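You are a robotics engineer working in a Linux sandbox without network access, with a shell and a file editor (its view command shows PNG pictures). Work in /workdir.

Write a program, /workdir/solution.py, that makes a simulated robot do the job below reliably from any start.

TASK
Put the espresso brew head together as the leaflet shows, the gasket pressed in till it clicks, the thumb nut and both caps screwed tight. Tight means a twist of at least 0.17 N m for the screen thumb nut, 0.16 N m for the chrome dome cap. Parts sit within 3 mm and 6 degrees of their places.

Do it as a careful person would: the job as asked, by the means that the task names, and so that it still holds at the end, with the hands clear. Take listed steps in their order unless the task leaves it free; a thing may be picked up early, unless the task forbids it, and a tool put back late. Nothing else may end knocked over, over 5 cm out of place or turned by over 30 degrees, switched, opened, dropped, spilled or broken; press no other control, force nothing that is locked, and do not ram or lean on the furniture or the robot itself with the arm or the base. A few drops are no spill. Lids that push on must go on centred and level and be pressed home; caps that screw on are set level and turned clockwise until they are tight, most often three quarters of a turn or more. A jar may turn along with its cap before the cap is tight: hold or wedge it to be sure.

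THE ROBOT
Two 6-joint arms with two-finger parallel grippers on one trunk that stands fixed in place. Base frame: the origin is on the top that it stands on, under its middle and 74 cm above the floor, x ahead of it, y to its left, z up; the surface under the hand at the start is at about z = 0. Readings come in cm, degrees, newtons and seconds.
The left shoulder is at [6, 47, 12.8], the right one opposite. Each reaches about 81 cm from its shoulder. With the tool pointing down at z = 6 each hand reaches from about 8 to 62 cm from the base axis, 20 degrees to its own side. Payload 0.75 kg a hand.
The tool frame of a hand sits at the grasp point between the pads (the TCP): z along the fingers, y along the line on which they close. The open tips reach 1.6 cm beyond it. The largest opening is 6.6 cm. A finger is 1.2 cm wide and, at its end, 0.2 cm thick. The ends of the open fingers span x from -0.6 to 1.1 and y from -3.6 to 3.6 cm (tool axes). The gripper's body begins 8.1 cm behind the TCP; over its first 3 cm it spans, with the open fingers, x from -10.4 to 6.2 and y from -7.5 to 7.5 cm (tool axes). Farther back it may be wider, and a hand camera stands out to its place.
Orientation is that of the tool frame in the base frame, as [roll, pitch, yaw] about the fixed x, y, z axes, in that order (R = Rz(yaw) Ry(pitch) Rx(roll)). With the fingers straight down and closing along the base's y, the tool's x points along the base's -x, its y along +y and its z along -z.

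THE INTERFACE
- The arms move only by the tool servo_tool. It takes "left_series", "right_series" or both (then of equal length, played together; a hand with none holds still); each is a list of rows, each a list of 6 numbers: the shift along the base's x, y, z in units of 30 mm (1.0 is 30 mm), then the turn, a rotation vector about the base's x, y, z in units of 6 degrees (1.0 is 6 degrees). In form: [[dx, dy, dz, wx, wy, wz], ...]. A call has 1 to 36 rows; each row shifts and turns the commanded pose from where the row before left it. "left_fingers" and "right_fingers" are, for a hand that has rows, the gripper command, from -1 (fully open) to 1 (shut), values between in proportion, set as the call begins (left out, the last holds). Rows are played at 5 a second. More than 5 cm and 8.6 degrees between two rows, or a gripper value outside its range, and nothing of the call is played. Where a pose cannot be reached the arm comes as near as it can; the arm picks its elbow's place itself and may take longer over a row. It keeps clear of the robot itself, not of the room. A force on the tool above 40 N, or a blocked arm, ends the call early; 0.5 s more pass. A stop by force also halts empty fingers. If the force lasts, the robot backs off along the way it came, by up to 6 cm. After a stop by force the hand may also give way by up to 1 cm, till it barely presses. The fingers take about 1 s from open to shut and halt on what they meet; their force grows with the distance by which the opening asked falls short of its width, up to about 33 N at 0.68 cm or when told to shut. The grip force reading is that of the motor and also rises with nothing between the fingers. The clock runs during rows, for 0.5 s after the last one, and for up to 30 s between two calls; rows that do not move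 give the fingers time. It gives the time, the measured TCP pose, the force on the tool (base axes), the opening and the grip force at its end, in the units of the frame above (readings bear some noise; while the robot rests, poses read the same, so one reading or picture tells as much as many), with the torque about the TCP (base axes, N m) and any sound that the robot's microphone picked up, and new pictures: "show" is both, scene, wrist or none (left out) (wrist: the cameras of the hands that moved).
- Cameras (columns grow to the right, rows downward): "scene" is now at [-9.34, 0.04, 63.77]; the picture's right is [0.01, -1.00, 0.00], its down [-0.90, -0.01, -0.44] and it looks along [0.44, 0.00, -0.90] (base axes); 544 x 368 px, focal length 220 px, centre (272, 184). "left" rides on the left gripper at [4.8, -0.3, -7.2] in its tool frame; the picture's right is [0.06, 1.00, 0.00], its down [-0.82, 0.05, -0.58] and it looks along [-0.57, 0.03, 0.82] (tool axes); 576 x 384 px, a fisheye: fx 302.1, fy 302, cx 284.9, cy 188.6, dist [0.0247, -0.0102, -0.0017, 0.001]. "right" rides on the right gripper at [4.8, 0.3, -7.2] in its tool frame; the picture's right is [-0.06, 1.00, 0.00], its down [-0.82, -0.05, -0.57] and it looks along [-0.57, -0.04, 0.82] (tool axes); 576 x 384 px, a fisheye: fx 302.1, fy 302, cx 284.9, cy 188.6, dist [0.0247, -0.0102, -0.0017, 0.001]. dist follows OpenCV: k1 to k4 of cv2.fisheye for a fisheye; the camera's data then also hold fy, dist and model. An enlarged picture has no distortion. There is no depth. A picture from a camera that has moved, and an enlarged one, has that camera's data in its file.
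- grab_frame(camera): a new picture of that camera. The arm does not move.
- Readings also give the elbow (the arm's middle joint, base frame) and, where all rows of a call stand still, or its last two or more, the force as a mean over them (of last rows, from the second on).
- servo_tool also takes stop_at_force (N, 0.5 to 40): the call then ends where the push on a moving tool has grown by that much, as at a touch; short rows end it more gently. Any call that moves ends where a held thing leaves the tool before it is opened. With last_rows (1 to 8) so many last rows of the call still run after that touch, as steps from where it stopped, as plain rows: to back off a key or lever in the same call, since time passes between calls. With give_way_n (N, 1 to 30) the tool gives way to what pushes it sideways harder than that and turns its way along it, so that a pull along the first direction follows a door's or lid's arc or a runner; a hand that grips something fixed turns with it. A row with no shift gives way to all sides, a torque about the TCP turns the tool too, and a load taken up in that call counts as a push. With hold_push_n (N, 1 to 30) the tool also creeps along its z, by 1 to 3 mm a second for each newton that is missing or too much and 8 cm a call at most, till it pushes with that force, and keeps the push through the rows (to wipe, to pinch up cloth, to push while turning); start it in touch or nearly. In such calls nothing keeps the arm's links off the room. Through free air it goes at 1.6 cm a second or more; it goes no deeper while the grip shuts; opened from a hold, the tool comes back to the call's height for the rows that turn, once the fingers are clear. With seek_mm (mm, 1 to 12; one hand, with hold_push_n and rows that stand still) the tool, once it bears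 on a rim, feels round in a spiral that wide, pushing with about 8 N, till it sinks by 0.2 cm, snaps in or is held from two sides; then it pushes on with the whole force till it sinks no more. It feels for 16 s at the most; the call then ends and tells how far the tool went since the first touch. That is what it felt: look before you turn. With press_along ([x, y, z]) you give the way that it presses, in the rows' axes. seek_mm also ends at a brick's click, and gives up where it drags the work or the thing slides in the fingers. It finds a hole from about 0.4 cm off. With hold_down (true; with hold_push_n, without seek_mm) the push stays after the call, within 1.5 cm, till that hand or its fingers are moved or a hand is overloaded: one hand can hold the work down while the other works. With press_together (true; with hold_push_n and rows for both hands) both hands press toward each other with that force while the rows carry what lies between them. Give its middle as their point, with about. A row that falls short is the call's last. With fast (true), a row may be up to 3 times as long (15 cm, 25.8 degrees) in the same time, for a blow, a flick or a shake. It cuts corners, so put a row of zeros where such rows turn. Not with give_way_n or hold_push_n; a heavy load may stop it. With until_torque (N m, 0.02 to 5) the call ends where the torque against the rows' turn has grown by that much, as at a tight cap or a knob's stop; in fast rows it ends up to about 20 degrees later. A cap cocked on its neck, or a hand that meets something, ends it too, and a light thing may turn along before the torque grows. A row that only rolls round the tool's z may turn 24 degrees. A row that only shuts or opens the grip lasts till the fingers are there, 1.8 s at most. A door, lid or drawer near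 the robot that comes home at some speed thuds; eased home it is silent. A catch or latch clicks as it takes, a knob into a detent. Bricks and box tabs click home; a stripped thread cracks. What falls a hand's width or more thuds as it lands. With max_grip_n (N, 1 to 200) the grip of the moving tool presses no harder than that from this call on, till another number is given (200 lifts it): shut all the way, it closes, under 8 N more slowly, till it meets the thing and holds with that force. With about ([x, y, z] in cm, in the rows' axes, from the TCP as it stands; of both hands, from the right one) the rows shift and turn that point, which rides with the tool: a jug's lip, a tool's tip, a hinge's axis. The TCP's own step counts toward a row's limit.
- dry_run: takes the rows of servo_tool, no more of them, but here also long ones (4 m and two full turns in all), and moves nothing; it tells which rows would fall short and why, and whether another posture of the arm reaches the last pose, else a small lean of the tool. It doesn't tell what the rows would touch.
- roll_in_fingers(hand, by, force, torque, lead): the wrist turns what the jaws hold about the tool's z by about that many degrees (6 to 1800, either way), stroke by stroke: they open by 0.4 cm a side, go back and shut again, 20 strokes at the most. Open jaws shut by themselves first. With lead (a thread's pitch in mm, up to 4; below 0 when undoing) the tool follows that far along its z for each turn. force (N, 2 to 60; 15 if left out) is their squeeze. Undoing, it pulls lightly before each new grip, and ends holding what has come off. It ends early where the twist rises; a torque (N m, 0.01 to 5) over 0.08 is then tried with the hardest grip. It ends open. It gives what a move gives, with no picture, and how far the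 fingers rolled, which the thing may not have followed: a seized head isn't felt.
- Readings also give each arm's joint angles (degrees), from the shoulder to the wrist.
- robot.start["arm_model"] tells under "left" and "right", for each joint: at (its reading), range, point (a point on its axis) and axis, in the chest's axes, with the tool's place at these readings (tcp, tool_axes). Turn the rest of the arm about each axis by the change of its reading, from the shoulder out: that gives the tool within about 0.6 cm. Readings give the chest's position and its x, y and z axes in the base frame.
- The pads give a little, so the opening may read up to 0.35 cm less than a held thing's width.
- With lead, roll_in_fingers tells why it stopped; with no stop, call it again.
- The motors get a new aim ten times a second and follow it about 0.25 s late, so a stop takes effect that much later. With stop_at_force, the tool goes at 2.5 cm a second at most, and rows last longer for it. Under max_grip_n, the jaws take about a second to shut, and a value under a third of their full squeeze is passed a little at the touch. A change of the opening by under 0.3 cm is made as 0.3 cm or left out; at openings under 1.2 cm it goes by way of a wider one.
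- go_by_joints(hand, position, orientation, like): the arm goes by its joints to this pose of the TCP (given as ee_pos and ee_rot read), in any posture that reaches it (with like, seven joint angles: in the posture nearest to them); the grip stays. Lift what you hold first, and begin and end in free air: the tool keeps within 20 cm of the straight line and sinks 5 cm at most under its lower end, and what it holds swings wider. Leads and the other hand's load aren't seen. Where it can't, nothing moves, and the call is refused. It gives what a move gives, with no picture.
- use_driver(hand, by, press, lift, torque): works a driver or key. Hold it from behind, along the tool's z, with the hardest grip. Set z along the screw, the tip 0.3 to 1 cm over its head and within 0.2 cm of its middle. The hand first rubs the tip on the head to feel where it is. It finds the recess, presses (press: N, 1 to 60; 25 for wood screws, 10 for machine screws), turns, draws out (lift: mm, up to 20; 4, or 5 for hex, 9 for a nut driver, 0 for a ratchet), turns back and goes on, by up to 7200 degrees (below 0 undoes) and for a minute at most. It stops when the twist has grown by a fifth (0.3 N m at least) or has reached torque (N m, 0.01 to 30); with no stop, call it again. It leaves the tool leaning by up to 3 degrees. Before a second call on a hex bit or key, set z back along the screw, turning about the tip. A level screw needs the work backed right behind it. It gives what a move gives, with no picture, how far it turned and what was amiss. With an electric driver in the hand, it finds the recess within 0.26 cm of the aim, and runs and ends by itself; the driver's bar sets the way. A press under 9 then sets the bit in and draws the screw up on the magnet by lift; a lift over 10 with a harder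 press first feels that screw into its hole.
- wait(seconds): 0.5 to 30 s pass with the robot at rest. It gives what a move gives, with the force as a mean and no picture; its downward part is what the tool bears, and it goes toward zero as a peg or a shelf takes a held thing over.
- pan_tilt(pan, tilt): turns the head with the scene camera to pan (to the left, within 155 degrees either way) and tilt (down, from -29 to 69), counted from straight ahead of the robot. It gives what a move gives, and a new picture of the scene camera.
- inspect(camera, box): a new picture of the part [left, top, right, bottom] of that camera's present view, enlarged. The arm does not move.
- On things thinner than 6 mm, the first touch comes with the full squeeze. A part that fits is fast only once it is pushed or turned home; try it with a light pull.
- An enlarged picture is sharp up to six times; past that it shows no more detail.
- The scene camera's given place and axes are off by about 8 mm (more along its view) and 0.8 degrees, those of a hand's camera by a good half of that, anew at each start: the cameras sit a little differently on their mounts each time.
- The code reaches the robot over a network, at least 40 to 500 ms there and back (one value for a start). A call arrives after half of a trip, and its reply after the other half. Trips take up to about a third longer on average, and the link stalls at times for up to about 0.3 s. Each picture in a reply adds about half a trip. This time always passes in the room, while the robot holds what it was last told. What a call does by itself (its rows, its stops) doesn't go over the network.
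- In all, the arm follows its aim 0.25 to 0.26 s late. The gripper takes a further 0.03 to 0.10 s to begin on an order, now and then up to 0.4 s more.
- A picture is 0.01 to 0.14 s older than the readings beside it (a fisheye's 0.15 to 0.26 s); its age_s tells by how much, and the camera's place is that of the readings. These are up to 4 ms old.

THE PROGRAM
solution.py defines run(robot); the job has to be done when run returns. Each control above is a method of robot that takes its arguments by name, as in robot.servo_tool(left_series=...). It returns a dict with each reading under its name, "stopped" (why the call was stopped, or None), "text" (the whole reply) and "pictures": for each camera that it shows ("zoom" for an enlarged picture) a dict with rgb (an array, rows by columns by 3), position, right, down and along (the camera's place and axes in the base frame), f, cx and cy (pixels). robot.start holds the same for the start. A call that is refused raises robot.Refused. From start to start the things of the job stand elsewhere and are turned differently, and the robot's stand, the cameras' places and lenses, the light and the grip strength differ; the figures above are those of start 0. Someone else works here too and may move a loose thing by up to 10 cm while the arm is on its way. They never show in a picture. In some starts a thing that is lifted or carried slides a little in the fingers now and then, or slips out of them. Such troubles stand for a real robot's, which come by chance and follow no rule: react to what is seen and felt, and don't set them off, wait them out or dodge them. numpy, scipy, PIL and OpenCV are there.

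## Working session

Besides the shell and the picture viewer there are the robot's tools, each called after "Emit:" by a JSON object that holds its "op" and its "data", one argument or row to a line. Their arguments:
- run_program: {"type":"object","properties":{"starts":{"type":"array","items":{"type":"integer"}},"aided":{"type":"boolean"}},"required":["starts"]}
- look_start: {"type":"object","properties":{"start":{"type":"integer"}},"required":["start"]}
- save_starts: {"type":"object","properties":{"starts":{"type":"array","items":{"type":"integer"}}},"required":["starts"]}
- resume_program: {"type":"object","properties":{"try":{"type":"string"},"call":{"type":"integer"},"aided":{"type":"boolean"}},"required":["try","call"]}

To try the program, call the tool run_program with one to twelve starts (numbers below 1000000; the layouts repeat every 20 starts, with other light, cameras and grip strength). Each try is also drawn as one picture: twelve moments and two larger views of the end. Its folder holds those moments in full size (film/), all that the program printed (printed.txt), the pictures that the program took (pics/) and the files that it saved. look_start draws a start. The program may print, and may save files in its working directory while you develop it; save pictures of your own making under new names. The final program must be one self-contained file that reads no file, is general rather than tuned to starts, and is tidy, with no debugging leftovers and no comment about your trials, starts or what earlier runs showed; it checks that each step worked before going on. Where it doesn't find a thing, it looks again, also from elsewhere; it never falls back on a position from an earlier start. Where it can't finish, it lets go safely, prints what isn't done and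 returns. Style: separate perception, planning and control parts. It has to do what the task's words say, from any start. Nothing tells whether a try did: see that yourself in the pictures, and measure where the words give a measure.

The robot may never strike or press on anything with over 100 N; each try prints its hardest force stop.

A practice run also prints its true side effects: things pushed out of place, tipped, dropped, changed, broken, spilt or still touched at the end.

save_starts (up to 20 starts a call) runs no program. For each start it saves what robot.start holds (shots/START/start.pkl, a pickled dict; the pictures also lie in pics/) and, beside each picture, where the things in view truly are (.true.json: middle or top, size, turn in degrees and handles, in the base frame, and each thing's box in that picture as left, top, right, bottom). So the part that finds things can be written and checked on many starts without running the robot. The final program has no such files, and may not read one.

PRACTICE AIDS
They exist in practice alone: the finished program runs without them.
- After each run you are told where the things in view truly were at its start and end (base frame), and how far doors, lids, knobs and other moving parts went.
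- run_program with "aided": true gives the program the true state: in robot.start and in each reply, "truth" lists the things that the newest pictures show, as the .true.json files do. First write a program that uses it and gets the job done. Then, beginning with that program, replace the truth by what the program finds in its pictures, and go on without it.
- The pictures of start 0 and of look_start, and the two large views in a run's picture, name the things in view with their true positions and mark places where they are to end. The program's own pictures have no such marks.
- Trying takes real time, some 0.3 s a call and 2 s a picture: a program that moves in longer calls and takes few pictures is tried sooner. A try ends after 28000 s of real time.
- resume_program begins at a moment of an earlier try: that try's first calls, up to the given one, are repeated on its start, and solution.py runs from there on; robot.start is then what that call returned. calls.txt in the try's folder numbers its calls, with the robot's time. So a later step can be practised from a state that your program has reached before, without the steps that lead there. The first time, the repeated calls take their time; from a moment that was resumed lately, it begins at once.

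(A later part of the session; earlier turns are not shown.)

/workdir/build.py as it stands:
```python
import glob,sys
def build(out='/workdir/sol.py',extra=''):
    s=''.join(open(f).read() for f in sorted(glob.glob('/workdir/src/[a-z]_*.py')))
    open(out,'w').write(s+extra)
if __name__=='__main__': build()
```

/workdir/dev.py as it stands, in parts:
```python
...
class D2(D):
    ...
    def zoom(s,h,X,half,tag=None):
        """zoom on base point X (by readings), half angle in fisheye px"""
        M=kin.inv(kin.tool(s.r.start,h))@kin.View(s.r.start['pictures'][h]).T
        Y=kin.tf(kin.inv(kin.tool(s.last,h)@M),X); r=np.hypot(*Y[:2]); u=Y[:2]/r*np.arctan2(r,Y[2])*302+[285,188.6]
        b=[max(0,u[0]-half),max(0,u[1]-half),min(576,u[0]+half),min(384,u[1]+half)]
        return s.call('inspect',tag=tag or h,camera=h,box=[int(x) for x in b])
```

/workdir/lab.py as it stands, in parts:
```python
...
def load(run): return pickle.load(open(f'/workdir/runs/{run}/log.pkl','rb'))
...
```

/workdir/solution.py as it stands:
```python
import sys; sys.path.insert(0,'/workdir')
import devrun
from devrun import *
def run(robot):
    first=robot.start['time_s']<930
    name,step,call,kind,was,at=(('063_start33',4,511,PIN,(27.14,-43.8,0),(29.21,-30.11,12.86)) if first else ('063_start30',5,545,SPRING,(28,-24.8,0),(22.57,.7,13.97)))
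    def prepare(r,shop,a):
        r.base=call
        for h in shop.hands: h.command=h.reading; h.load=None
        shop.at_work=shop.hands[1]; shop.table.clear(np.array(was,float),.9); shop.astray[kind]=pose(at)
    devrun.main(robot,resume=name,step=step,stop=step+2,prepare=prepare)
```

```bash
cd /workdir && for d in 064_start33 065_start30; do echo "## $d"; grep -v '^\s*$' runs/$d/printed.txt | grep -vE '^  [0-9]+ (body|load|part)' | cut -c1-170 | head -45; done
```

```text
## 064_start33
== CK 4 call 511 t 916.8 cpu 1
STEP 4 pin into the middle port
  526 suspects False [[22.0, -31.0], [38.0, -25.0], [21.0, -13.0]]
  542 examine [ 21.98 -31.14   1.1 ] 1.46 [ 21.71 -31.26   0.7 ] tilt 99 yaw -154 T[21.7, -31.4] z[-0.7, 2.4] tilt98 yaw-56.0 cpu 12
  542 TRACKED valve pin [ 21.71 -31.26   0.85] tilt 98 yaw -154
 544 grab right valve pin cost 12.6 width 1.8 -> posture 1 stance [ 24.01  43.56   2.21 -18.03 -15.21   4.96] cpu 15
  548 stray 0.73 [ 21.74 -31.27   0.78] tilt 99 yaw -155 T[21.7, -31.4] z[-0.7, 2.4] tilt98 yaw-56.0
  551 stray 0.55 [ 21.82 -31.23   0.7 ] tilt 100 yaw -155 T[21.7, -31.4] z[-0.7, 2.4] tilt98 yaw-56.0
 556 grabbed None gap 1.68
  566 lowered left 0.60 miss [0.05 0.03] push 8.8
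 569 PUT DOWN right [ 35.31 -41.64   6.91]
  584 suspects False [[33.0, -41.0], [38.0, -25.0], [20.0, -42.0]]
  600 examine [ 33.03 -40.88   1.1 ] 1.62 [ 32.82 -40.91   0.77] tilt 99 yaw 165 T[32.8, -41.1] z[-0.7, 2.4] tilt98 yaw-97.0 cpu 25
  600 TRACKED valve pin [ 32.82 -40.91   0.85] tilt 98 yaw 165
 602 grab right valve pin cost 3.4 width 1.2 -> posture 0 stance [ 25.61  15.09   1.64 149.43  27.55 -16.28] cpu 29
  607 stray 0.62 [ 32.7  -40.93   0.72] tilt 98 yaw 165 T[32.8, -41.1] z[-0.7, 2.4] tilt98 yaw-97.0
  610 stray 0.61 [ 32.68 -40.94   0.76] tilt 98 yaw 165 T[32.8, -41.1] z[-0.7, 2.4] tilt98 yaw-97.0
 620 grabbed None gap 1.08
  630 lowered left 0.66 miss [0.07 0.04] push -0.2
 632 PUT DOWN right [ 33.   -42.01   7.65]
  647 suspects False [[33.0, -43.0], [38.0, -26.0], [20.0, -25.0]]
  663 examine [ 33.02 -42.93   1.1 ] 2.02 [ 32.92 -42.99   1.97] tilt 0 yaw 172 T[33.0, -43.1] z[0.0, 4.0] tilt0 cpu 39
  663 TRACKED valve pin [ 32.92 -42.99   2.  ] tilt 0 yaw 45
 664 take right valve pin [ 32.92 -42.99   0.  ]  twist 0 lean 0 cost 0.0
  693 lowered left -0.01 miss [0.   0.01] push 1.2
  698 onbody 0.79 [ 0.04  0.06 -0.1 ] at 5.00 tilt 0.1 T[25.0, -18.1] z[5.0, 9.0] tilt0
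== CK 5 call 698 t 1223.6 cpu 46
STEP 5 spring over the pin
 699 take right valve spring [  1.44 -27.48   0.  ]  twist 0 lean 0 cost 0.0
  728 lowered left -0.05 miss [0.04 0.01] push 1.6
  733 onbody 0.73 [0.18 0.21 0.16] at 6.60 tilt 0.5 T[25.0, -18.1] z[6.6, 9.0] tilt0
dev done
calls 735 pics 40 cpu 53
## 065_start30
== CK 5 call 545 t 952.6 cpu 1
STEP 5 spring over the pin
  553 onbody 0.41 None at 6.70  T[34.4, -4.7] z[0.0, 1.7] tilt90 yaw148.0
  559 onbody 0.55 None at 6.70  T[34.4, -4.7] z[0.0, 1.7] tilt90 yaw148.0
  565 onbody 0.54 [-0.46  0.23  0.07] at 6.70 tilt 0.3 T[34.4, -4.7] z[0.0, 1.7] tilt90 yaw148.0
  580 suspects False [[35.0, -4.0], [4.0, -23.0], [5.0, 4.0]]
  599 examine [34.57 -4.41  1.1 ] 1.51 [34.67 -4.62  0.65] tilt 94 yaw -119 T[34.4, -4.7] z[0.0, 1.7] tilt90 yaw148.0 cpu 20
  599 TRACKED valve spring [34.67 -4.62  0.85] tilt 90 yaw -119
 603 grab left valve spring cost 2.4 width 1.7 -> posture 0 stance [ 58.24 -59.64   1.75 120.42  18.23 -31.05] cpu 26
  607 stray 0.49 [34.59 -4.33  0.77] tilt 90 yaw 61 T[34.4, -4.7] z[0.0, 1.7] tilt90 yaw148.0
  611 stray 0.48 [34.4  -4.59  0.38] tilt 91 yaw 61 T[34.4, -4.7] z[0.0, 1.7] tilt90 yaw148.0
   setback in grab : the arm does not get there
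Setback: the arm does not get there.
  630 onbody 0.43 None at 6.70  T[34.4, -4.7] z[0.0, 1.7] tilt90 yaw149.0
  636 onbody 0.52 None at 6.70  T[34.4, -4.7] z[0.0, 1.7] tilt90 yaw149.0
  642 onbody 0.43 None at 6.70  T[34.4, -4.7] z[0.0, 1.7] tilt90 yaw149.0
  657 suspects False [[35.0, -4.0], [4.0, -23.0], [5.0, 4.0]]
  676 examine [34.62 -4.41  1.1 ] 1.50 [34.69 -4.59  0.69] tilt 96 yaw -119 T[34.4, -4.7] z[0.0, 1.7] tilt90 yaw149.0 cpu 44
  676 TRACKED valve spring [34.69 -4.59  0.85] tilt 90 yaw -119
 680 grab left valve spring cost 6.1 width 1.7 -> posture 0 stance [ 58.88 -60.7    1.84 -58.09  27.48 -44.15] cpu 50
  684 stray 0.72 [34.7  -4.12  0.93] tilt 88 yaw 60 T[34.4, -4.7] z[0.0, 1.7] tilt90 yaw149.0
  687 stray 0.65 [34.58 -4.25  0.8 ] tilt 86 yaw 60 T[34.4, -4.7] z[0.0, 1.7] tilt90 yaw149.0
 693 grabbed None gap 1.68
  703 lowered left 1.02 miss [ 0.12 -0.04] push 8.1
 706 PUT DOWN left [31.58 45.12  5.48]
  721 suspects False [[31.0, 45.0], [55.0, 32.0]]
  737 examine [30.89 45.29  1.1 ] 1.88 [30.66 45.15  0.89] tilt 6 yaw 77 T[30.8, 45.0] z[0.0, 2.4] tilt0 cpu 63
  737 TRACKED valve spring [30.66 45.15  1.2 ] tilt 0 yaw 45
 738 take left valve spring [30.66 45.15  0.  ]  twist 0 lean 0 cost 0.0
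  767 lowered left -0.06 miss [-0.    0.02] push 4.9
  772 onbody 0.72 [-0.01 -0.01 -0.01] at 6.60 tilt 0.1 T[22.1, 0.8] z[6.6, 9.0] tilt0
== CK 6 call 772 t 1343.0 cpu 73
STEP 6 filter into the end port
 775 take right jet filter [ 33.   -15.03   0.  ]  twist 0 lean 0 cost 0.0
  806 lowered left -0.17 miss [0.03 0.03] push 2.0
  811 onbody 0.86 [ 0.04  0.02 -0.1 ] at 5.00 tilt 0.5 T[20.8, -4.9] z[5.0, 9.0] tilt0
dev done
calls 813 pics 51 cpu 83
```

```bash
cd /workdir && awk 'length>110' src/*.py; python3 tmp/lint.py | grep -v 'unused local'; python3 build.py && cp sol.py solution.py && python3 -c "import solution" && head -30 solution.py && grep -nE 'print\(|open\(|truth|pickle' solution.py
```

```text
"""Puts the espresso brew head together with two arms and their hand cameras.

Lengths are in cm, angles in degrees, poses are 4 x 4 matrices. The file runs from the general
to the particular: geometry, the things, perception, the arm model, planning, control, the job.
"""
import heapq
from contextlib import suppress
from dataclasses import dataclass, replace
from functools import cache
from itertools import chain, islice

import cv2
import numpy as np
from numpy.linalg import inv, norm
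from scipy.optimize import least_squares, linear_sum_assignment
from scipy.spatial.transform import Rotation

# ======================================================================================
# Geometry
# ======================================================================================

UP = np.array([0.0, 0.0, 1.0])


def unit(v):
    return v / np.maximum(norm(v, axis=-1, keepdims=True), 1e-9)


def turn(vector):
    """The rotation matrix of a rotation vector."""
2259:        print(f"Setback: {setback}.")
2634:                print(f"While clearing up: {trouble}.")
2652:        print(f"Stopped at '{STEPS[done].text}': {trouble}.")
2653:        print("Not done:", "; ".join(step.text for step in STEPS[done:]))
2655:        print("The brew head is put together.")
```

Emit:
{"op": "run_program", "data": {
  "starts": [116,117,118,119,120,121,122,123,124,125,126,127],
  "aided": false
}}

```text
start 116: the program ran to its end; ended at 1302 s after 781 calls; force stops 0; side effects: none; picture: runs/066_start116/film.png
truly, at the start (base frame, cm): brew head body middle [32.4, -5.3, 4.1], turned 75.0 degrees; brass diffuser middle [19.1, 1.8, 0.8], turned -168.0 degrees; shower screen middle [25.4, 13.1, 0.6], turned 45.0 degrees; brass valve pin middle [21.0, -35.1, 2.0], turned 129.0 degrees; valve spring middle [11.4, -23.1, 1.2], turned 157.0 degrees; blue jet filter middle [42.6, -21.3, 2.0], turned 150.0 degrees; group gasket middle [25.7, 28.5, 0.8], turned -144.0 degrees; screen thumb nut middle [14.7, 15.4, 0.7], turned 31.0 degrees; chrome dome cap middle [26.8, -29.6, 1.7], turned 168.0 degrees; chrome dome cap middle [32.6, -37.3, 1.7], turned -24.0 degrees; leaflet middle [56.3, -8.6, 13.3], turned -90.0 degrees
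truly, at the end (base frame, cm): brew head body middle [32.3, -5.2, 4.1], turned 76.0 degrees; brass diffuser middle [31.0, -10.6, 6.0], turned 172.0 degrees; shower screen middle [30.9, -10.5, 6.4], turned 41.0 degrees; brass valve pin middle [32.8, -3.2, 7.0], turned -151.0 degrees; valve spring middle [32.8, -3.2, 7.8], turned 126.0 degrees; blue jet filter middle [34.2, 2.5, 7.0], turned 57.0 degrees; group gasket middle [30.9, -10.6, 6.0], turned 89.0 degrees; screen thumb nut middle [30.9, -10.6, 7.7], turned -10.0 degrees; chrome dome cap middle [34.3, 2.5, 8.3], turned -137.0 degrees; chrome dome cap middle [32.8, -3.1, 8.3], turned 14.0 degrees
Setback: the valve spring is not where it was seen.
Setback: the valve spring is not where it was seen.
The brew head is put together.

start 117: the program ran to its end; ended at 1717 s after 994 calls; force stops 0; side effects: none; picture: runs/066_start117/film.png
truly, at the start (base frame, cm): brew head body middle [25.6, 3.2, 4.1], turned -29.0 degrees; brass diffuser middle [7.0, 17.6, 0.8], turned -66.0 degrees; shower screen middle [29.0, 20.6, 0.6], turned 105.0 degrees; brass valve pin middle [26.4, -15.6, 2.0], turned 80.0 degrees; valve spring middle [31.8, -22.8, 1.2], turned -41.0 degrees; blue jet filter middle [19.1, -44.9, 2.0], turned -31.0 degrees; group gasket middle [46.4, 32.9, 0.8], turned -62.0 degrees; screen thumb nut middle [9.5, 27.4, 0.7], turned 6.0 degrees; chrome dome cap middle [43.1, -27.4, 1.7], turned -158.0 degrees; chrome dome cap middle [36.2, -18.0, 1.7], turned -14.0 degrees; leaflet middle [56.9, 2.2, 13.3], turned -102.0 degrees
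truly, at the end (base frame, cm): brew head body middle [25.5, 3.0, 4.1], turned -30.0 degrees; brass diffuser middle [20.7, 5.7, 6.0], turned -65.0 degrees; shower screen middle [20.7, 5.8, 6.4], turned 84.0 degrees; brass valve pin middle [27.4, 1.9, 7.0], turned 90.0 degrees; valve spring middle [27.4, 1.9, 7.8], turned -17.0 degrees; group gasket middle [20.8, 5.8, 6.0], turned 37.0 degrees; screen thumb nut middle [20.8, 5.8, 7.7], turned -11.0 degrees; chrome dome cap middle [32.4, -1.0, 8.3], turned -135.0 degrees; chrome dome cap middle [27.4, 1.9, 8.3], turned -36.0 degrees
Setback: the dome cap has gone astray.
Setback: the dome cap is not where it was seen.
Setback: the dome cap has gone astray.
The brew head is put together.

start 118: the program ran to its end; ended at 1434 s after 816 calls; force stops 0; side effects: none; picture: runs/066_start118/film.png
truly, at the start (base frame, cm): brew head body middle [36.2, 7.8, 4.1], turned 118.0 degrees; brass diffuser middle [9.8, 29.4, 0.8], turned -13.0 degrees; shower screen middle [17.9, 36.6, 0.6], turned 64.0 degrees; brass valve pin middle [45.3, -19.6, 2.0], turned 152.0 degrees; valve spring middle [20.4, -34.3, 1.2], turned -55.0 degrees; blue jet filter middle [43.5, -14.8, 2.0], turned -159.0 degrees; group gasket middle [20.5, 26.6, 0.8], turned -109.0 degrees; screen thumb nut middle [41.0, 31.1, 0.7], turned -8.0 degrees; chrome dome cap middle [37.6, -20.3, 1.7], turned 168.0 degrees; chrome dome cap middle [14.4, -17.4, 1.7], turned -142.0 degrees; leaflet middle [67.6, 7.4, 13.3], turned -90.0 degrees
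truly, at the end (base frame, cm): brew head body middle [36.1, 7.8, 4.1], turned 117.0 degrees; brass diffuser middle [38.6, 2.9, 6.0], turned 13.0 degrees; shower screen middle [38.6, 2.9, 6.4], turned 39.0 degrees; brass valve pin middle [35.1, 9.8, 7.0], turned -136.0 degrees; blue jet filter middle [32.5, 15.0, 7.0], turned -92.0 degrees; group gasket middle [38.6, 2.9, 6.0], turned -111.0 degrees; screen thumb nut middle [38.6, 2.9, 7.7], turned 5.0 degrees; chrome dome cap middle [35.1, 9.8, 8.3], turned -142.0 degrees; chrome dome cap middle [32.5, 15.0, 8.3], turned -32.0 degrees
The brew head is put together.

start 119: the program ran to its end; ended at 2812 s after 1537 calls; force stops 0; side effects: none; picture: runs/066_start119/film.png
truly, at the start (base frame, cm): brew head body middle [28.3, 3.0, 4.1], turned 109.0 degrees; brass diffuser middle [31.4, 25.2, 0.8], turned 50.0 degrees; shower screen middle [40.8, 36.8, 0.6], turned -113.0 degrees; brass valve pin middle [40.7, -22.8, 2.0], turned -177.0 degrees; valve spring middle [10.5, -12.7, 1.2], turned 30.0 degrees; blue jet filter middle [54.9, -10.2, 2.0], turned 174.0 degrees; group gasket middle [47.6, 15.1, 0.8], turned -87.0 degrees; screen thumb nut middle [25.8, 35.8, 0.7], turned 152.0 degrees; chrome dome cap middle [47.4, -37.2, 1.7], turned -95.0 degrees; chrome dome cap middle [40.5, -38.3, 1.7], turned 50.0 degrees; leaflet middle [70.7, 8.6, 13.3], turned -93.0 degrees
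truly, at the end (base frame, cm): brew head body middle [28.2, 3.1, 4.1], turned 109.0 degrees; brass diffuser middle [30.0, -2.2, 6.0], turned 43.0 degrees; shower screen middle [30.0, -2.1, 6.4], turned -162.0 degrees; brass valve pin middle [27.5, 5.2, 7.0], turned -144.0 degrees; group gasket middle [30.0, -2.1, 6.0], turned -84.0 degrees; screen thumb nut middle [30.0, -2.1, 7.7], turned 127.0 degrees; chrome dome cap middle [25.6, 10.6, 8.3], turned 56.0 degrees; chrome dome cap middle [27.5, 5.2, 8.3], turned 40.0 degrees
Setback: the hand found no good place over the brew head.
Setback: the dome cap has gone astray.
Setback: the dome cap has gone astray.
Setback: the dome cap is not where it was seen.
Setback: the dome cap is not where it was seen.
Setback: the dome cap has gone astray.
The brew head is put together.

start 120: the program ran to its end; ended at 1183 s after 647 calls; force stops 0; side effects: none; picture: runs/066_start120/film.png
truly, at the start (base frame, cm): brew head body middle [20.9, 5.8, 4.1], turned -103.0 degrees; brass diffuser middle [26.0, 27.3, 0.8], turned -55.0 degrees; shower screen middle [1.2, 27.9, 0.6], turned -77.0 degrees; brass valve pin middle [32.6, -4.3, 2.0], turned 72.0 degrees; valve spring middle [36.5, -27.5, 1.2], turned 90.0 degrees; blue jet filter middle [23.2, -25.7, 2.0], turned 155.0 degrees; group gasket middle [35.5, 37.5, 0.8], turned -24.0 degrees; screen thumb nut middle [7.7, 6.9, 0.7], turned 90.0 degrees; chrome dome cap middle [30.9, -24.3, 1.7], turned -39.0 degrees; chrome dome cap middle [11.4, -16.0, 1.7], turned 17.0 degrees; leaflet middle [51.6, 5.0, 13.3], turned -101.0 degrees
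truly, at the end (base frame, cm): brew head body middle [20.9, 5.8, 4.1], turned -103.0 degrees; brass diffuser middle [22.2, 11.2, 6.0], turned -75.0 degrees; shower screen middle [22.1, 11.2, 6.4], turned -40.0 degrees; brass valve pin middle [20.4, 3.7, 7.0], turned 27.0 degrees; valve spring middle [20.4, 3.7, 7.8], turned 132.0 degrees; blue jet filter middle [19.1, -2.0, 7.0], turned -166.0 degrees; group gasket middle [22.1, 11.2, 6.0], turned -132.0 degrees; screen thumb nut middle [22.1, 11.2, 7.7], turned 110.0 degrees; chrome dome cap middle [20.4, 3.7, 8.3], turned -4.0 degrees; chrome dome cap middle [19.1, -2.0, 8.3], turned 74.0 degrees
The brew head is put together.

start 121: the program ran to its end; ended at 1087 s after 651 calls; force stops 0; side effects: none; picture: runs/066_start121/film.png
truly, at the start (base frame, cm): brew head body middle [28.9, -9.1, 4.1], turned -23.0 degrees; brass diffuser middle [12.6, 12.3, 0.8], turned 28.0 degrees; shower screen middle [43.8, 7.7, 0.6], turned 149.0 degrees; brass valve pin middle [10.8, -33.9, 2.0], turned 17.0 degrees; valve spring middle [42.9, -23.8, 1.2], turned 167.0 degrees; blue jet filter middle [6.4, -11.6, 2.0], turned -175.0 degrees; group gasket middle [28.5, 30.6, 0.8], turned 39.0 degrees; screen thumb nut middle [29.9, 17.2, 0.7], turned -101.0 degrees; chrome dome cap middle [16.7, -25.2, 1.7], turned 174.0 degrees; chrome dome cap middle [27.9, -24.3, 1.7], turned -143.0 degrees; leaflet middle [59.9, -18.3, 13.3], turned -95.0 degrees
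truly, at the end (base frame, cm): brew head body middle [28.6, -9.5, 4.1], turned -22.0 degrees; brass diffuser middle [23.5, -7.5, 6.0], turned 12.0 degrees; shower screen middle [23.5, -7.5, 6.4], turned 139.0 degrees; valve spring middle [30.7, -10.3, 7.8], turned 156.0 degrees; group gasket middle [23.5, -7.5, 6.0], turned -97.0 degrees; screen thumb nut middle [23.5, -7.5, 7.7], turned -119.0 degrees; chrome dome cap middle [30.6, -10.3, 8.3], turned 164.0 degrees; chrome dome cap middle [36.0, -12.4, 8.3], turned -135.0 degrees
Setback: the valve spring is not where it was seen.
The brew head is put together.

start 122: the program ran to its end; ended at 1295 s after 763 calls; force stops 0; side effects: none; picture: runs/066_start122/film.png
truly, at the start (base frame, cm): brew head body middle [29.2, -5.3, 4.1], turned -132.0 degrees; brass diffuser middle [9.8, 10.2, 0.8], turned 113.0 degrees; shower screen middle [27.1, 21.5, 0.6], turned -47.0 degrees; brass valve pin middle [20.7, -41.0, 2.0], turned -132.0 degrees; valve spring middle [13.1, -25.6, 1.2], turned -179.0 degrees; blue jet filter middle [13.4, -18.4, 2.0], turned 157.0 degrees; group gasket middle [34.4, 32.2, 0.8], turned 67.0 degrees; screen thumb nut middle [15.4, 21.2, 0.7], turned 10.0 degrees; chrome dome cap middle [30.0, -26.9, 1.7], turned 52.0 degrees; chrome dome cap middle [8.1, -31.3, 1.7], turned 15.0 degrees; leaflet middle [59.0, -5.9, 13.3], turned -97.0 degrees
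truly, at the end (base frame, cm): brew head body middle [29.1, -5.0, 4.1], turned -130.0 degrees; shower screen middle [32.6, -0.8, 6.4], turned -25.0 degrees; group gasket middle [32.6, -0.8, 6.0], turned 90.0 degrees; screen thumb nut middle [32.6, -0.8, 7.7], turned 29.0 degrees; chrome dome cap middle [27.7, -6.7, 8.3], turned 82.0 degrees; chrome dome cap middle [23.9, -11.1, 8.3], turned -32.0 degrees
Setback: the valve pin has gone astray.
Setback: the dome cap has gone astray.
The brew head is put together.

start 123: the program ran to its end; ended at 1285 s after 629 calls; force stops 0; side effects: none; picture: runs/066_start123/film.png
truly, at the start (base frame, cm): brew head body middle [23.5, -1.2, 4.1], turned 24.0 degrees; brass diffuser middle [44.9, 22.2, 0.8], turned -90.0 degrees; shower screen middle [23.0, 29.9, 0.6], turned -40.0 degrees; brass valve pin middle [47.9, -28.8, 2.0], turned -157.0 degrees; valve spring middle [41.2, -19.4, 1.2], turned -130.0 degrees; blue jet filter middle [47.6, -10.7, 2.0], turned -165.0 degrees; group gasket middle [35.8, 28.6, 0.8], turned -96.0 degrees; screen thumb nut middle [37.1, 17.3, 0.7], turned 180.0 degrees; chrome dome cap middle [30.1, -39.8, 1.7], turned -47.0 degrees; chrome dome cap middle [19.7, -21.8, 1.7], turned 76.0 degrees; leaflet middle [63.3, -9.9, 13.3], turned -91.0 degrees
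truly, at the end (base frame, cm): brew head body middle [23.1, -0.8, 4.1], turned 20.0 degrees; brass diffuser middle [18.0, -2.6, 6.0], turned -138.0 degrees; shower screen middle [18.0, -2.6, 6.4], turned -76.0 degrees; brass valve pin middle [25.2, 0.0, 7.0], turned 127.0 degrees; valve spring middle [25.2, -0.1, 7.8], turned -153.0 degrees; group gasket middle [17.9, -2.6, 6.0], turned -145.0 degrees; screen thumb nut middle [17.9, -2.6, 7.7], turned 157.0 degrees; chrome dome cap middle [25.2, 0.0, 8.3], turned 4.0 degrees; chrome dome cap middle [30.6, 2.0, 8.3], turned 86.0 degrees
The brew head is put together.

start 124: the program ran to its end; ended at 1214 s after 648 calls; force stops 0; side effects: none; picture: runs/066_start124/film.png
truly, at the start (base frame, cm): brew head body middle [28.8, -11.0, 4.1], turned -90.0 degrees; brass diffuser middle [38.2, 23.7, 0.8], turned -8.0 degrees; shower screen middle [22.6, 23.8, 0.6], turned -63.0 degrees; brass valve pin middle [48.0, -33.7, 2.0], turned 158.0 degrees; valve spring middle [41.9, -30.5, 1.2], turned 25.0 degrees; blue jet filter middle [12.0, -26.2, 2.0], turned 121.0 degrees; group gasket middle [27.3, 11.8, 0.8], turned 114.0 degrees; screen thumb nut middle [10.8, -0.5, 0.7], turned -118.0 degrees; chrome dome cap middle [40.7, -9.0, 1.7], turned 116.0 degrees; chrome dome cap middle [35.8, -40.5, 1.7], turned -115.0 degrees; leaflet middle [58.9, -4.4, 13.3], turned -103.0 degrees
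truly, at the end (base frame, cm): brew head body middle [28.7, -11.0, 4.1], turned -89.0 degrees; brass diffuser middle [28.6, -5.6, 6.0], turned -38.0 degrees; shower screen middle [28.6, -5.6, 6.4], turned -60.0 degrees; valve spring middle [28.8, -13.2, 7.8], turned 88.0 degrees; blue jet filter middle [28.7, -19.1, 7.0], turned 159.0 degrees; group gasket middle [28.6, -5.5, 6.0], turned -43.0 degrees; screen thumb nut middle [28.6, -5.5, 7.7], turned 155.0 degrees; chrome dome cap middle [28.8, -19.0, 8.3], turned 120.0 degrees; chrome dome cap middle [28.7, -13.2, 8.3], turned -70.0 degrees
The brew head is put together.

start 125: the program ran to its end; ended at 1394 s after 749 calls; force stops 0; side effects: none; picture: runs/066_start125/film.png
truly, at the start (base frame, cm): brew head body middle [42.4, 0.9, 4.1], turned -91.0 degrees; brass diffuser middle [38.2, 29.3, 0.8], turned 83.0 degrees; shower screen middle [20.1, 35.2, 0.6], turned -149.0 degrees; brass valve pin middle [39.0, -36.6, 2.0], turned 63.0 degrees; valve spring middle [12.5, -35.9, 1.2], turned -20.0 degrees; blue jet filter middle [22.4, -16.1, 2.0], turned -85.0 degrees; group gasket middle [23.8, 21.1, 0.8], turned 71.0 degrees; screen thumb nut middle [59.9, 15.8, 0.7], turned -101.0 degrees; chrome dome cap middle [26.7, -10.2, 1.7], turned 116.0 degrees; chrome dome cap middle [44.1, -17.3, 1.7], turned 5.0 degrees; leaflet middle [66.4, -12.2, 13.3], turned -75.0 degrees
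truly, at the end (base frame, cm): brew head body middle [41.8, 0.5, 4.1], turned -92.0 degrees; brass diffuser middle [42.1, 5.9, 6.0], turned 60.0 degrees; shower screen middle [42.1, 5.9, 6.4], turned -143.0 degrees; brass valve pin middle [41.8, -1.8, 7.0], turned 95.0 degrees; blue jet filter middle [41.5, -7.6, 7.0], turned -101.0 degrees; group gasket middle [42.0, 5.9, 6.0], turned 94.0 degrees; screen thumb nut middle [42.0, 5.9, 7.7], turned 76.0 degrees; chrome dome cap middle [41.7, -1.7, 8.3], turned 95.0 degrees; chrome dome cap middle [41.5, -7.5, 8.3], turned 5.0 degrees
The brew head is put together.

start 126: the program ran to its end; ended at 1384 s after 846 calls; force stops 0; side effects: none; picture: runs/066_start126/film.png
truly, at the start (base frame, cm): brew head body middle [31.7, -7.0, 4.1], turned -163.0 degrees; brass diffuser middle [15.1, 15.0, 0.8], turned 171.0 degrees; shower screen middle [42.8, 29.3, 0.6], turned 96.0 degrees; brass valve pin middle [17.8, -40.6, 2.0], turned -107.0 degrees; valve spring middle [13.8, -25.6, 1.2], turned 176.0 degrees; blue jet filter middle [23.2, -41.3, 2.0], turned -85.0 degrees; group gasket middle [29.2, 9.6, 0.8], turned -57.0 degrees; screen thumb nut middle [32.3, 21.7, 0.7], turned 98.0 degrees; chrome dome cap middle [37.8, -32.9, 1.7], turned 132.0 degrees; chrome dome cap middle [10.0, -2.4, 1.7], turned -20.0 degrees; leaflet middle [58.7, -11.2, 13.3], turned -87.0 degrees
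truly, at the end (base frame, cm): brew head body middle [31.6, -7.7, 4.1], turned -166.0 degrees; brass diffuser middle [37.0, -6.4, 6.0], turned 89.0 degrees; shower screen middle [37.0, -6.4, 6.4], turned -28.0 degrees; group gasket middle [37.0, -6.4, 6.0], turned -165.0 degrees; screen thumb nut middle [37.0, -6.4, 7.7], turned -1.0 degrees; chrome dome cap middle [29.5, -8.2, 8.3], turned 166.0 degrees; chrome dome cap middle [23.8, -9.6, 8.3], turned -154.0 degrees
Setback: the dome cap has gone astray.
The brew head is put together.

start 127: the program ran to its end; ended at 1464 s after 830 calls; force stops 0; side effects: none; picture: runs/066_start127/film.png
truly, at the start (base frame, cm): brew head body middle [33.6, -6.9, 4.1], turned 96.0 degrees; brass diffuser middle [15.1, 22.7, 0.8], turned 6.0 degrees; shower screen middle [36.0, 42.9, 0.6], turned 163.0 degrees; brass valve pin middle [15.1, -20.5, 2.0], turned -22.0 degrees; valve spring middle [32.1, -23.3, 1.2], turned -82.0 degrees; blue jet filter middle [16.9, -9.3, 2.0], turned -18.0 degrees; group gasket middle [33.7, 34.6, 0.8], turned -45.0 degrees; screen thumb nut middle [28.8, 20.5, 0.7], turned 131.0 degrees; chrome dome cap middle [15.9, -32.4, 1.7], turned -94.0 degrees; chrome dome cap middle [17.8, 3.4, 1.7], turned -34.0 degrees; leaflet middle [60.5, 10.3, 13.3], turned -90.0 degrees
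truly, at the end (base frame, cm): brew head body middle [33.5, -6.9, 4.1], turned 95.0 degrees; brass diffuser middle [34.1, -12.4, 6.0], turned -50.0 degrees; shower screen middle [34.1, -12.4, 6.4], turned 62.0 degrees; brass valve pin middle [33.3, -4.7, 7.0], turned -39.0 degrees; valve spring middle [33.3, -4.7, 7.8], turned -95.0 degrees; blue jet filter middle [32.8, 1.0, 7.0], turned 62.0 degrees; group gasket middle [34.0, -12.4, 6.0], turned 165.0 degrees; screen thumb nut middle [34.0, -12.4, 7.7], turned 95.0 degrees; chrome dome cap middle [33.3, -4.8, 8.3], turned -90.0 degrees; chrome dome cap middle [32.8, 1.0, 8.3], turned 45.0 degrees
Setback: the brass diffuser is not where it was seen.
Setback: the brass diffuser has gone astray.
The brew head is put together.
```

```bash
cd /workdir && cat pos.py && cat mont.py && ls runs/066_start122 runs/066_start122/film && ls runs/066_start122/pics | wc -l && tail -3 runs/066_start122/calls.txt && cat runs/066_start122/pics/$(ls runs/066_start122/pics | grep json | tail -1) | head -c 700
```

```text
import glob,json,sys,numpy as np
d,a,b=sys.argv[1],int(sys.argv[2]),int(sys.argv[3])
fs=sorted(glob.glob(f'runs/{d}/pics/*zoom.json'),key=lambda f:int(f.split('/')[-1].split('_')[0]))
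for f in fs[a:b]:
    j=json.load(open(f)); r=(288-j['cx'])/j['f']*np.array(j['right'])+(288-j['cy'])/j['f']*np.array(j['down'])+j['along']; p=np.array(j['position']); q=p+r*(1-p[2])/r[2]
    print(f.split('/')[-1][:-10]+':%.0f,%.0f^%.0f%s'%(q[0],q[1],p[2],'w' if j['f']<620 else ''),end=' ')
print()
import sys, cv2, numpy as np
# usage: mont.py out cols scale files...
out,cols,sc=sys.argv[1],int(sys.argv[2]),float(sys.argv[3])
ims=[]
for f in sys.argv[4:]:
    im=cv2.imread(f)
    im=cv2.resize(im,None,fx=sc,fy=sc,interpolation=cv2.INTER_CUBIC if sc>1 else cv2.INTER_AREA)
    cv2.putText(im,f.split('/')[-1][:-4],(3,12),cv2.FONT_HERSHEY_SIMPLEX,0.4,(0,255,255),1)
    ims.append(im)
h=max(i.shape[0] for i in ims); w=max(i.shape[1] for i in ims)
rows=(len(ims)+cols-1)//cols
M=np.zeros((rows*h,cols*w,3),np.uint8)
for k,im in enumerate(ims):
    M[k//cols*h:k//cols*h+im.shape[0],k%cols*w:k%cols*w+im.shape[1]]=im
cv2.imwrite(out,M)
runs/066_start122:
calls.txt
film
film.png
pics
printed.txt
solution.py

runs/066_start122/film:
00_0s.png
01_38s.png
02_100s.png
03_139s.png
04_205s.png
05_284s.png
06_444s.png
07_612s.png
08_759s.png
09_888s.png
10_1105s.png
11_1295s.png
276
761 1289.5 s inspect
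762 1289.8 s dry_run
763 1294.9 s servo_tool
{"position": [21.02, -15.74, 24.48], "right": [-0.8968, 0.4384, -0.0587], "down": [0.3277, 0.7475, 0.5778], "along": [0.2972, 0.4989, -0.8141], "f": 1301.0, "cx": 268.1, "cy": 638.6, "age_s": 0.201}
```

```bash
cd /workdir && cat > seat.py <<'EOF'
"""montage of each try's seat-check pictures of the parts that end up hidden"""
import glob,json,sys,numpy as np,cv2
def seats(d,body):
    x,y,yaw=body; u=np.array([np.cos(np.radians(yaw)),np.sin(np.radians(yaw)),0]); c=np.array([x,y,0])
    fs=sorted(glob.glob(f'runs/{d}/pics/*zoom.json'),key=lambda f:int(f.split('/')[-1].split('_')[0]))
    J=[json.load(open(f)) for f in fs]; out=[]; after=0
    for off,z,rad in ((5.5,6.32,3.4),(-2.2,7.8,2.9),(-2.2,8.28,2.43),(-8.0,7.8,2.7)):
        t=c-u*off+[0,0,z]; hits=[]
        for k,j in enumerate(J):
            r=(288-j['cx'])/j['f']*np.array(j['right'])+(288-j['cy'])/j['f']*np.array(j['down'])+j['along']; n=np.linalg.norm(r); r/=n
            v=t-np.array(j['position']); miss=np.linalg.norm(np.cross(v,r)); size=288/j['f']*np.linalg.norm(v)/n**1.5
            if k>after and miss<1.3 and abs(np.log(size/rad))<0.11: hits.append(k)
        if hits: after=hits[0]
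        out.append(fs[hits[0]][:-5]+'.png' if hits else None)
    return out
if __name__=='__main__':
    cols=[]
    for a in sys.argv[1:]:
        d,*b=a.split(','); ims=[]
        for f in seats(d,[float(v) for v in b]):
            im=cv2.resize(cv2.imread(f),(150,150),interpolation=cv2.INTER_AREA) if f else np.zeros((150,150,3),np.uint8)
            cv2.putText(im,d.split('start')[1]+':'+(f.split('/')[-1][:3] if f else ''),(3,12),0,0.4,(0,255,255),1); ims.append(im)
        cols.append(np.vstack(ims))
    cv2.imwrite('/tmp/m.png',np.hstack(cols))
EOF
python3 seat.py 066_start116,32.3,-5.2,76 066_start117,25.5,3,-30 066_start118,36.1,7.8,117 066_start119,28.2,3.1,109 066_start120,20.9,5.8,-103 066_start121,28.6,-9.5,-22 066_start122,29.1,-5,-130 066_start123,23.1,-.8,22 066_start124,28.7,-11,-89 066_start125,42,.6,-92 066_start126,31.6,-7.4,-165 066_start127,33.5,-6.9,95 && echo ok
```

```text
ok
```

View /tmp/m.png

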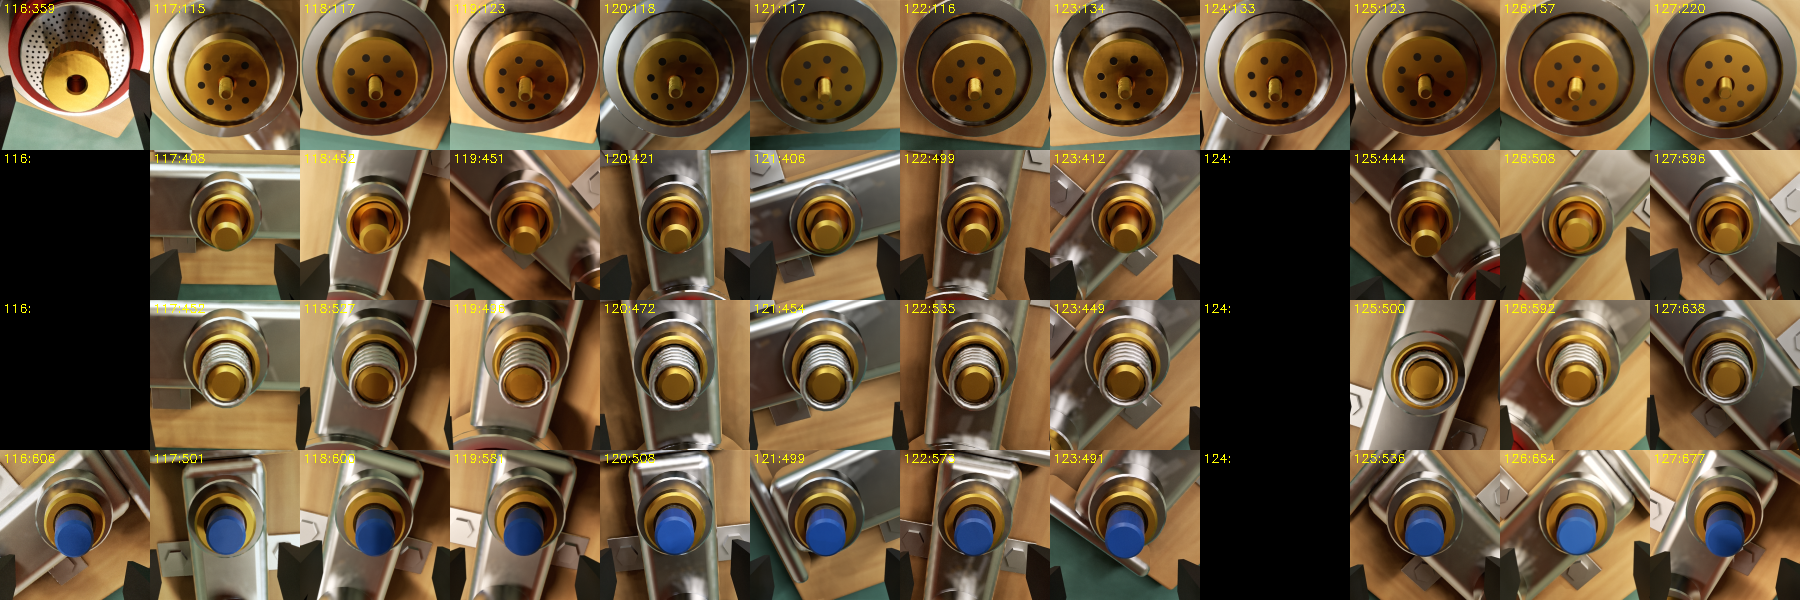

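```bash
cd /workdir && sed -i 's/miss<1.3/miss<2.0/' seat.py && python3 seat.py 066_start116,32.3,-5.2,76 066_start124,28.7,-11,-89 && cp /tmp/m.png /tmp/m1.png && python3 pos.py 066_start119 60 400 | fold -w 220
```

```text
418:41,-23^15 421:42,-22^13 428:42,-22^11 431:31,13^21 432:28,7^21w 450:28,7^21w 451:29,8^21 459:10,-12^15w 460:10,-13^15 468:10,-13^11 473:10,-13^9 477:31,-3^21 478:28,4^21w 495:27,4^21w 496:29,1^21 504:55,-10^14w 505:5
6,-9^14 509:56,-9^12 522:56,-9^9 525:30,22^19 526:26,14^19w 530:17,-2^13 548:15,-6^16w 549:15,-8^16 552:15,-8^13 558:15,-8^11 561:28,5^22 562:25,10^22w 580:25,11^20w 581:27,8^20 588:40,-38^15w 589:41,-38^15 592:41,-38^12
 604:42,-38^10 611:40,-30^30w 616:43,-31^30w 621:42,-27^30w 626:48,-27^17 632:48,-27^16 638:48,-27^16 644:23,-24^17 649:23,-24^17 656:23,-24^17 661:25,-35^17 666:24,-35^17 672:24,-36^17 677:30,-33^42w 683:16,-18^40w 688:
32,-13^38w 693:43,-22^39w 700:30,32^42w 705:16,17^41w 710:31,12^39w 715:43,21^40w 723:17,-22^17 728:16,-22^17 734:16,-23^17 739:9,-27^17 744:9,-27^17 750:9,-27^17 756:32,-12^17 761:31,-12^17 767:31,-12^17 772:48,-38^16 7
77:48,-38^17 784:48,-38^16 789:46,-37^15w 790:48,-37^15 793:48,-37^12 806:49,-37^9 813:45,-38^30w 818:48,-39^30w 823:47,-35^30w 829:47,-40^17 834:47,-40^17 840:46,-40^17 845:33,-44^17 850:33,-43^17 856:33,-44^17 863:35,-
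26^17 868:35,-25^17 874:35,-26^17 879:30,-33^41w 884:16,-18^40w 889:32,-13^38w 894:43,-22^39w 901:30,32^42w 907:15,17^41w 912:31,12^39w 917:43,21^40w 924:17,-22^17 929:16,-22^17 935:16,-23^17 940:9,-27^17 945:9,-27^17 95
2:9,-27^17 957:48,-28^17 962:48,-27^17 968:48,-28^17 975:27,14^19 980:25,15^22 985:27,15^22 993:33,-23^17 998:33,-22^17 1004:33,-23^16 1010:49,-26^9 1013:50,-25^5 1022:43,-21^14 1039:41,-22^30w 1044:44,-22^30w 1049:42,-1
9^30w 1054:43,-21^17 1059:43,-21^16 1065:43,-21^17 1070:42,-21^15w 1071:43,-21^15 1074:44,-21^12 1081:44,-20^9 1084:32,15^21 1085:28,6^21w 1110:27,5^23w 1114:28,9^20 1129:28,10^19 1139:28,9^20 1154:28,9^19 1169:27,6^21w 
1170:27,1^21 1175:26,7^30w 1180:25,4^30w 1185:29,5^30w 1190:31,32^42w 1198:32,-20^15w 1199:34,-18^15 1204:31,-21^30w 1209:35,-20^30w 1214:32,-17^29w 1219:45,-40^15w 1220:48,-40^15 1225:43,-40^30w 1230:45,-40^15w 1231:48,
-40^15 1236:44,-40^30w 1241:47,-42^30w 1246:47,-37^30w 1251:47,-40^17 1256:47,-40^16 1263:47,-40^16 1268:34,-44^17 1273:33,-44^17 1279:33,-44^17 1285:35,-27^16 1290:35,-27^17 1296:35,-27^17 1301:29,-34^41w 1306:17,-18^40
w 1311:31,-14^38w 1316:43,-22^39w 1324:30,32^41w 1329:15,17^40w 1334:32,13^38w 1339:43,21^39w 1346:17,-22^17 1351:16,-22^17 1357:16,-23^16 1362:9,-27^17 1367:9,-27^17 1373:9,-27^17 1378:33,-22^16 1384:33,-22^17 1390:33,-
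22^16 1395:62,-9^19 1402:23,14^20 1407:23,14^20 1412:23,14^20 1420:46,-40^16 1423:46,-40^13 1433:49,-54^8 1447:28,-45^30w 1453:31,-47^30w 1458:31,-43^30w 1463:32,-45^17 1468:32,-45^16 1474:32,-45^17 1479:30,-45^16w 1480:
32,-45^16 1483:32,-45^12 1490:32,-45^10 1494:16,-0^13 1511:14,-2^15w 1512:15,-4^15 1515:15,-4^12 1524:15,-4^10 1527:29,4^21 1528:25,11^21w 1554:26,15^19 1566:26,15^20 1577:26,15^19 1592:26,15^19 1609:25,11^21w 1610:27,8^
21 
```

View /workdir/runs/066_start119/film.png

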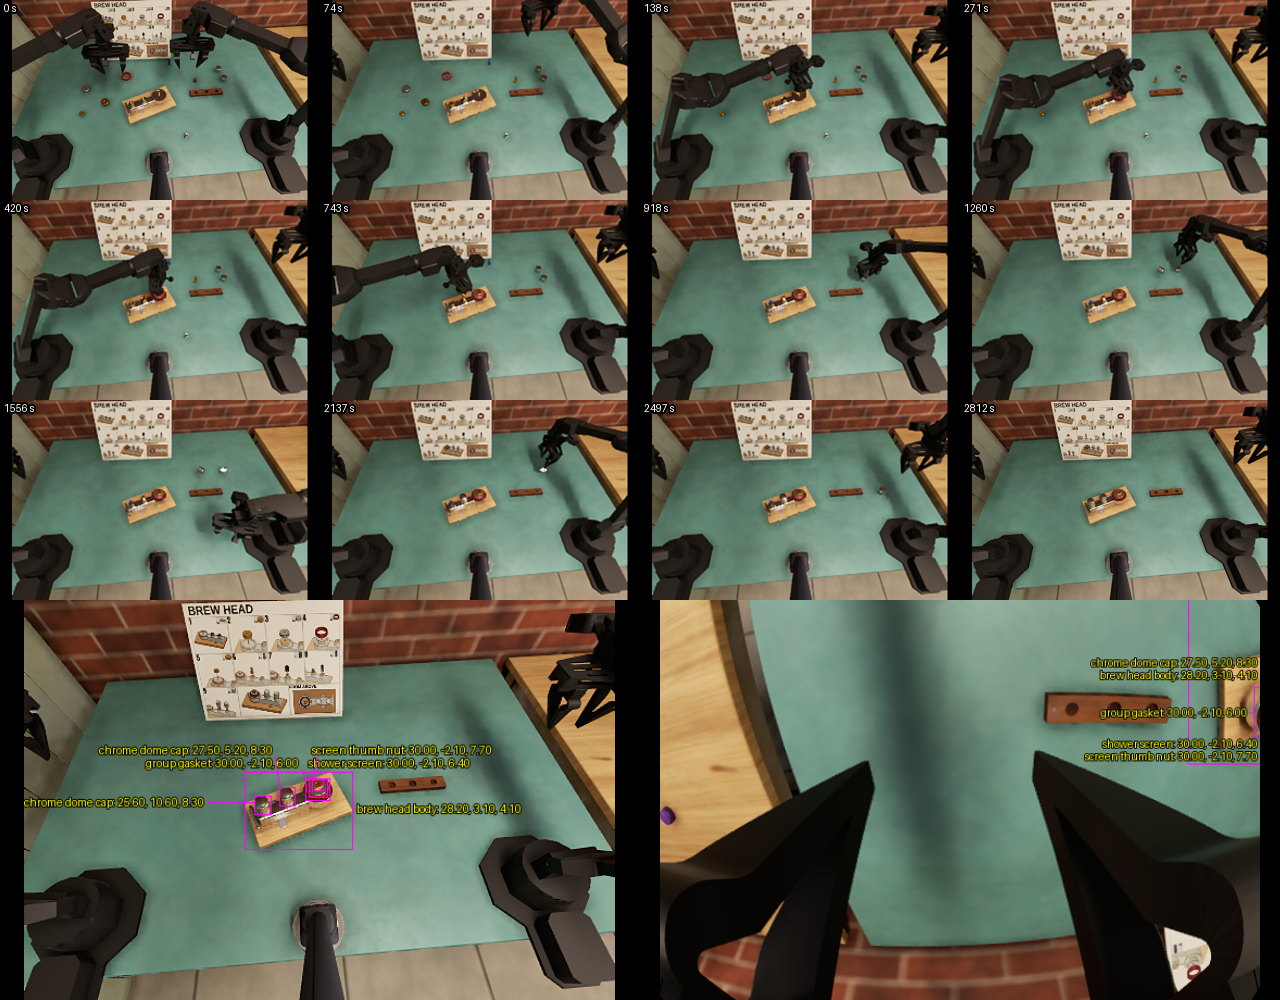

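```bash
cd /workdir && P=runs/066_start119/pics && python3 mont.py /tmp/m.png 7 0.42 $(for n in 604 611 626 632 638 772 806 813 829 834 840 957 1010 1013 1022 1198 1199 1219 1220 1231 1251 1256 1263 1420 1423 1433 1463 1480; do echo $P/${n}_zoom.png; done) && echo ok
```

```text
ok
```

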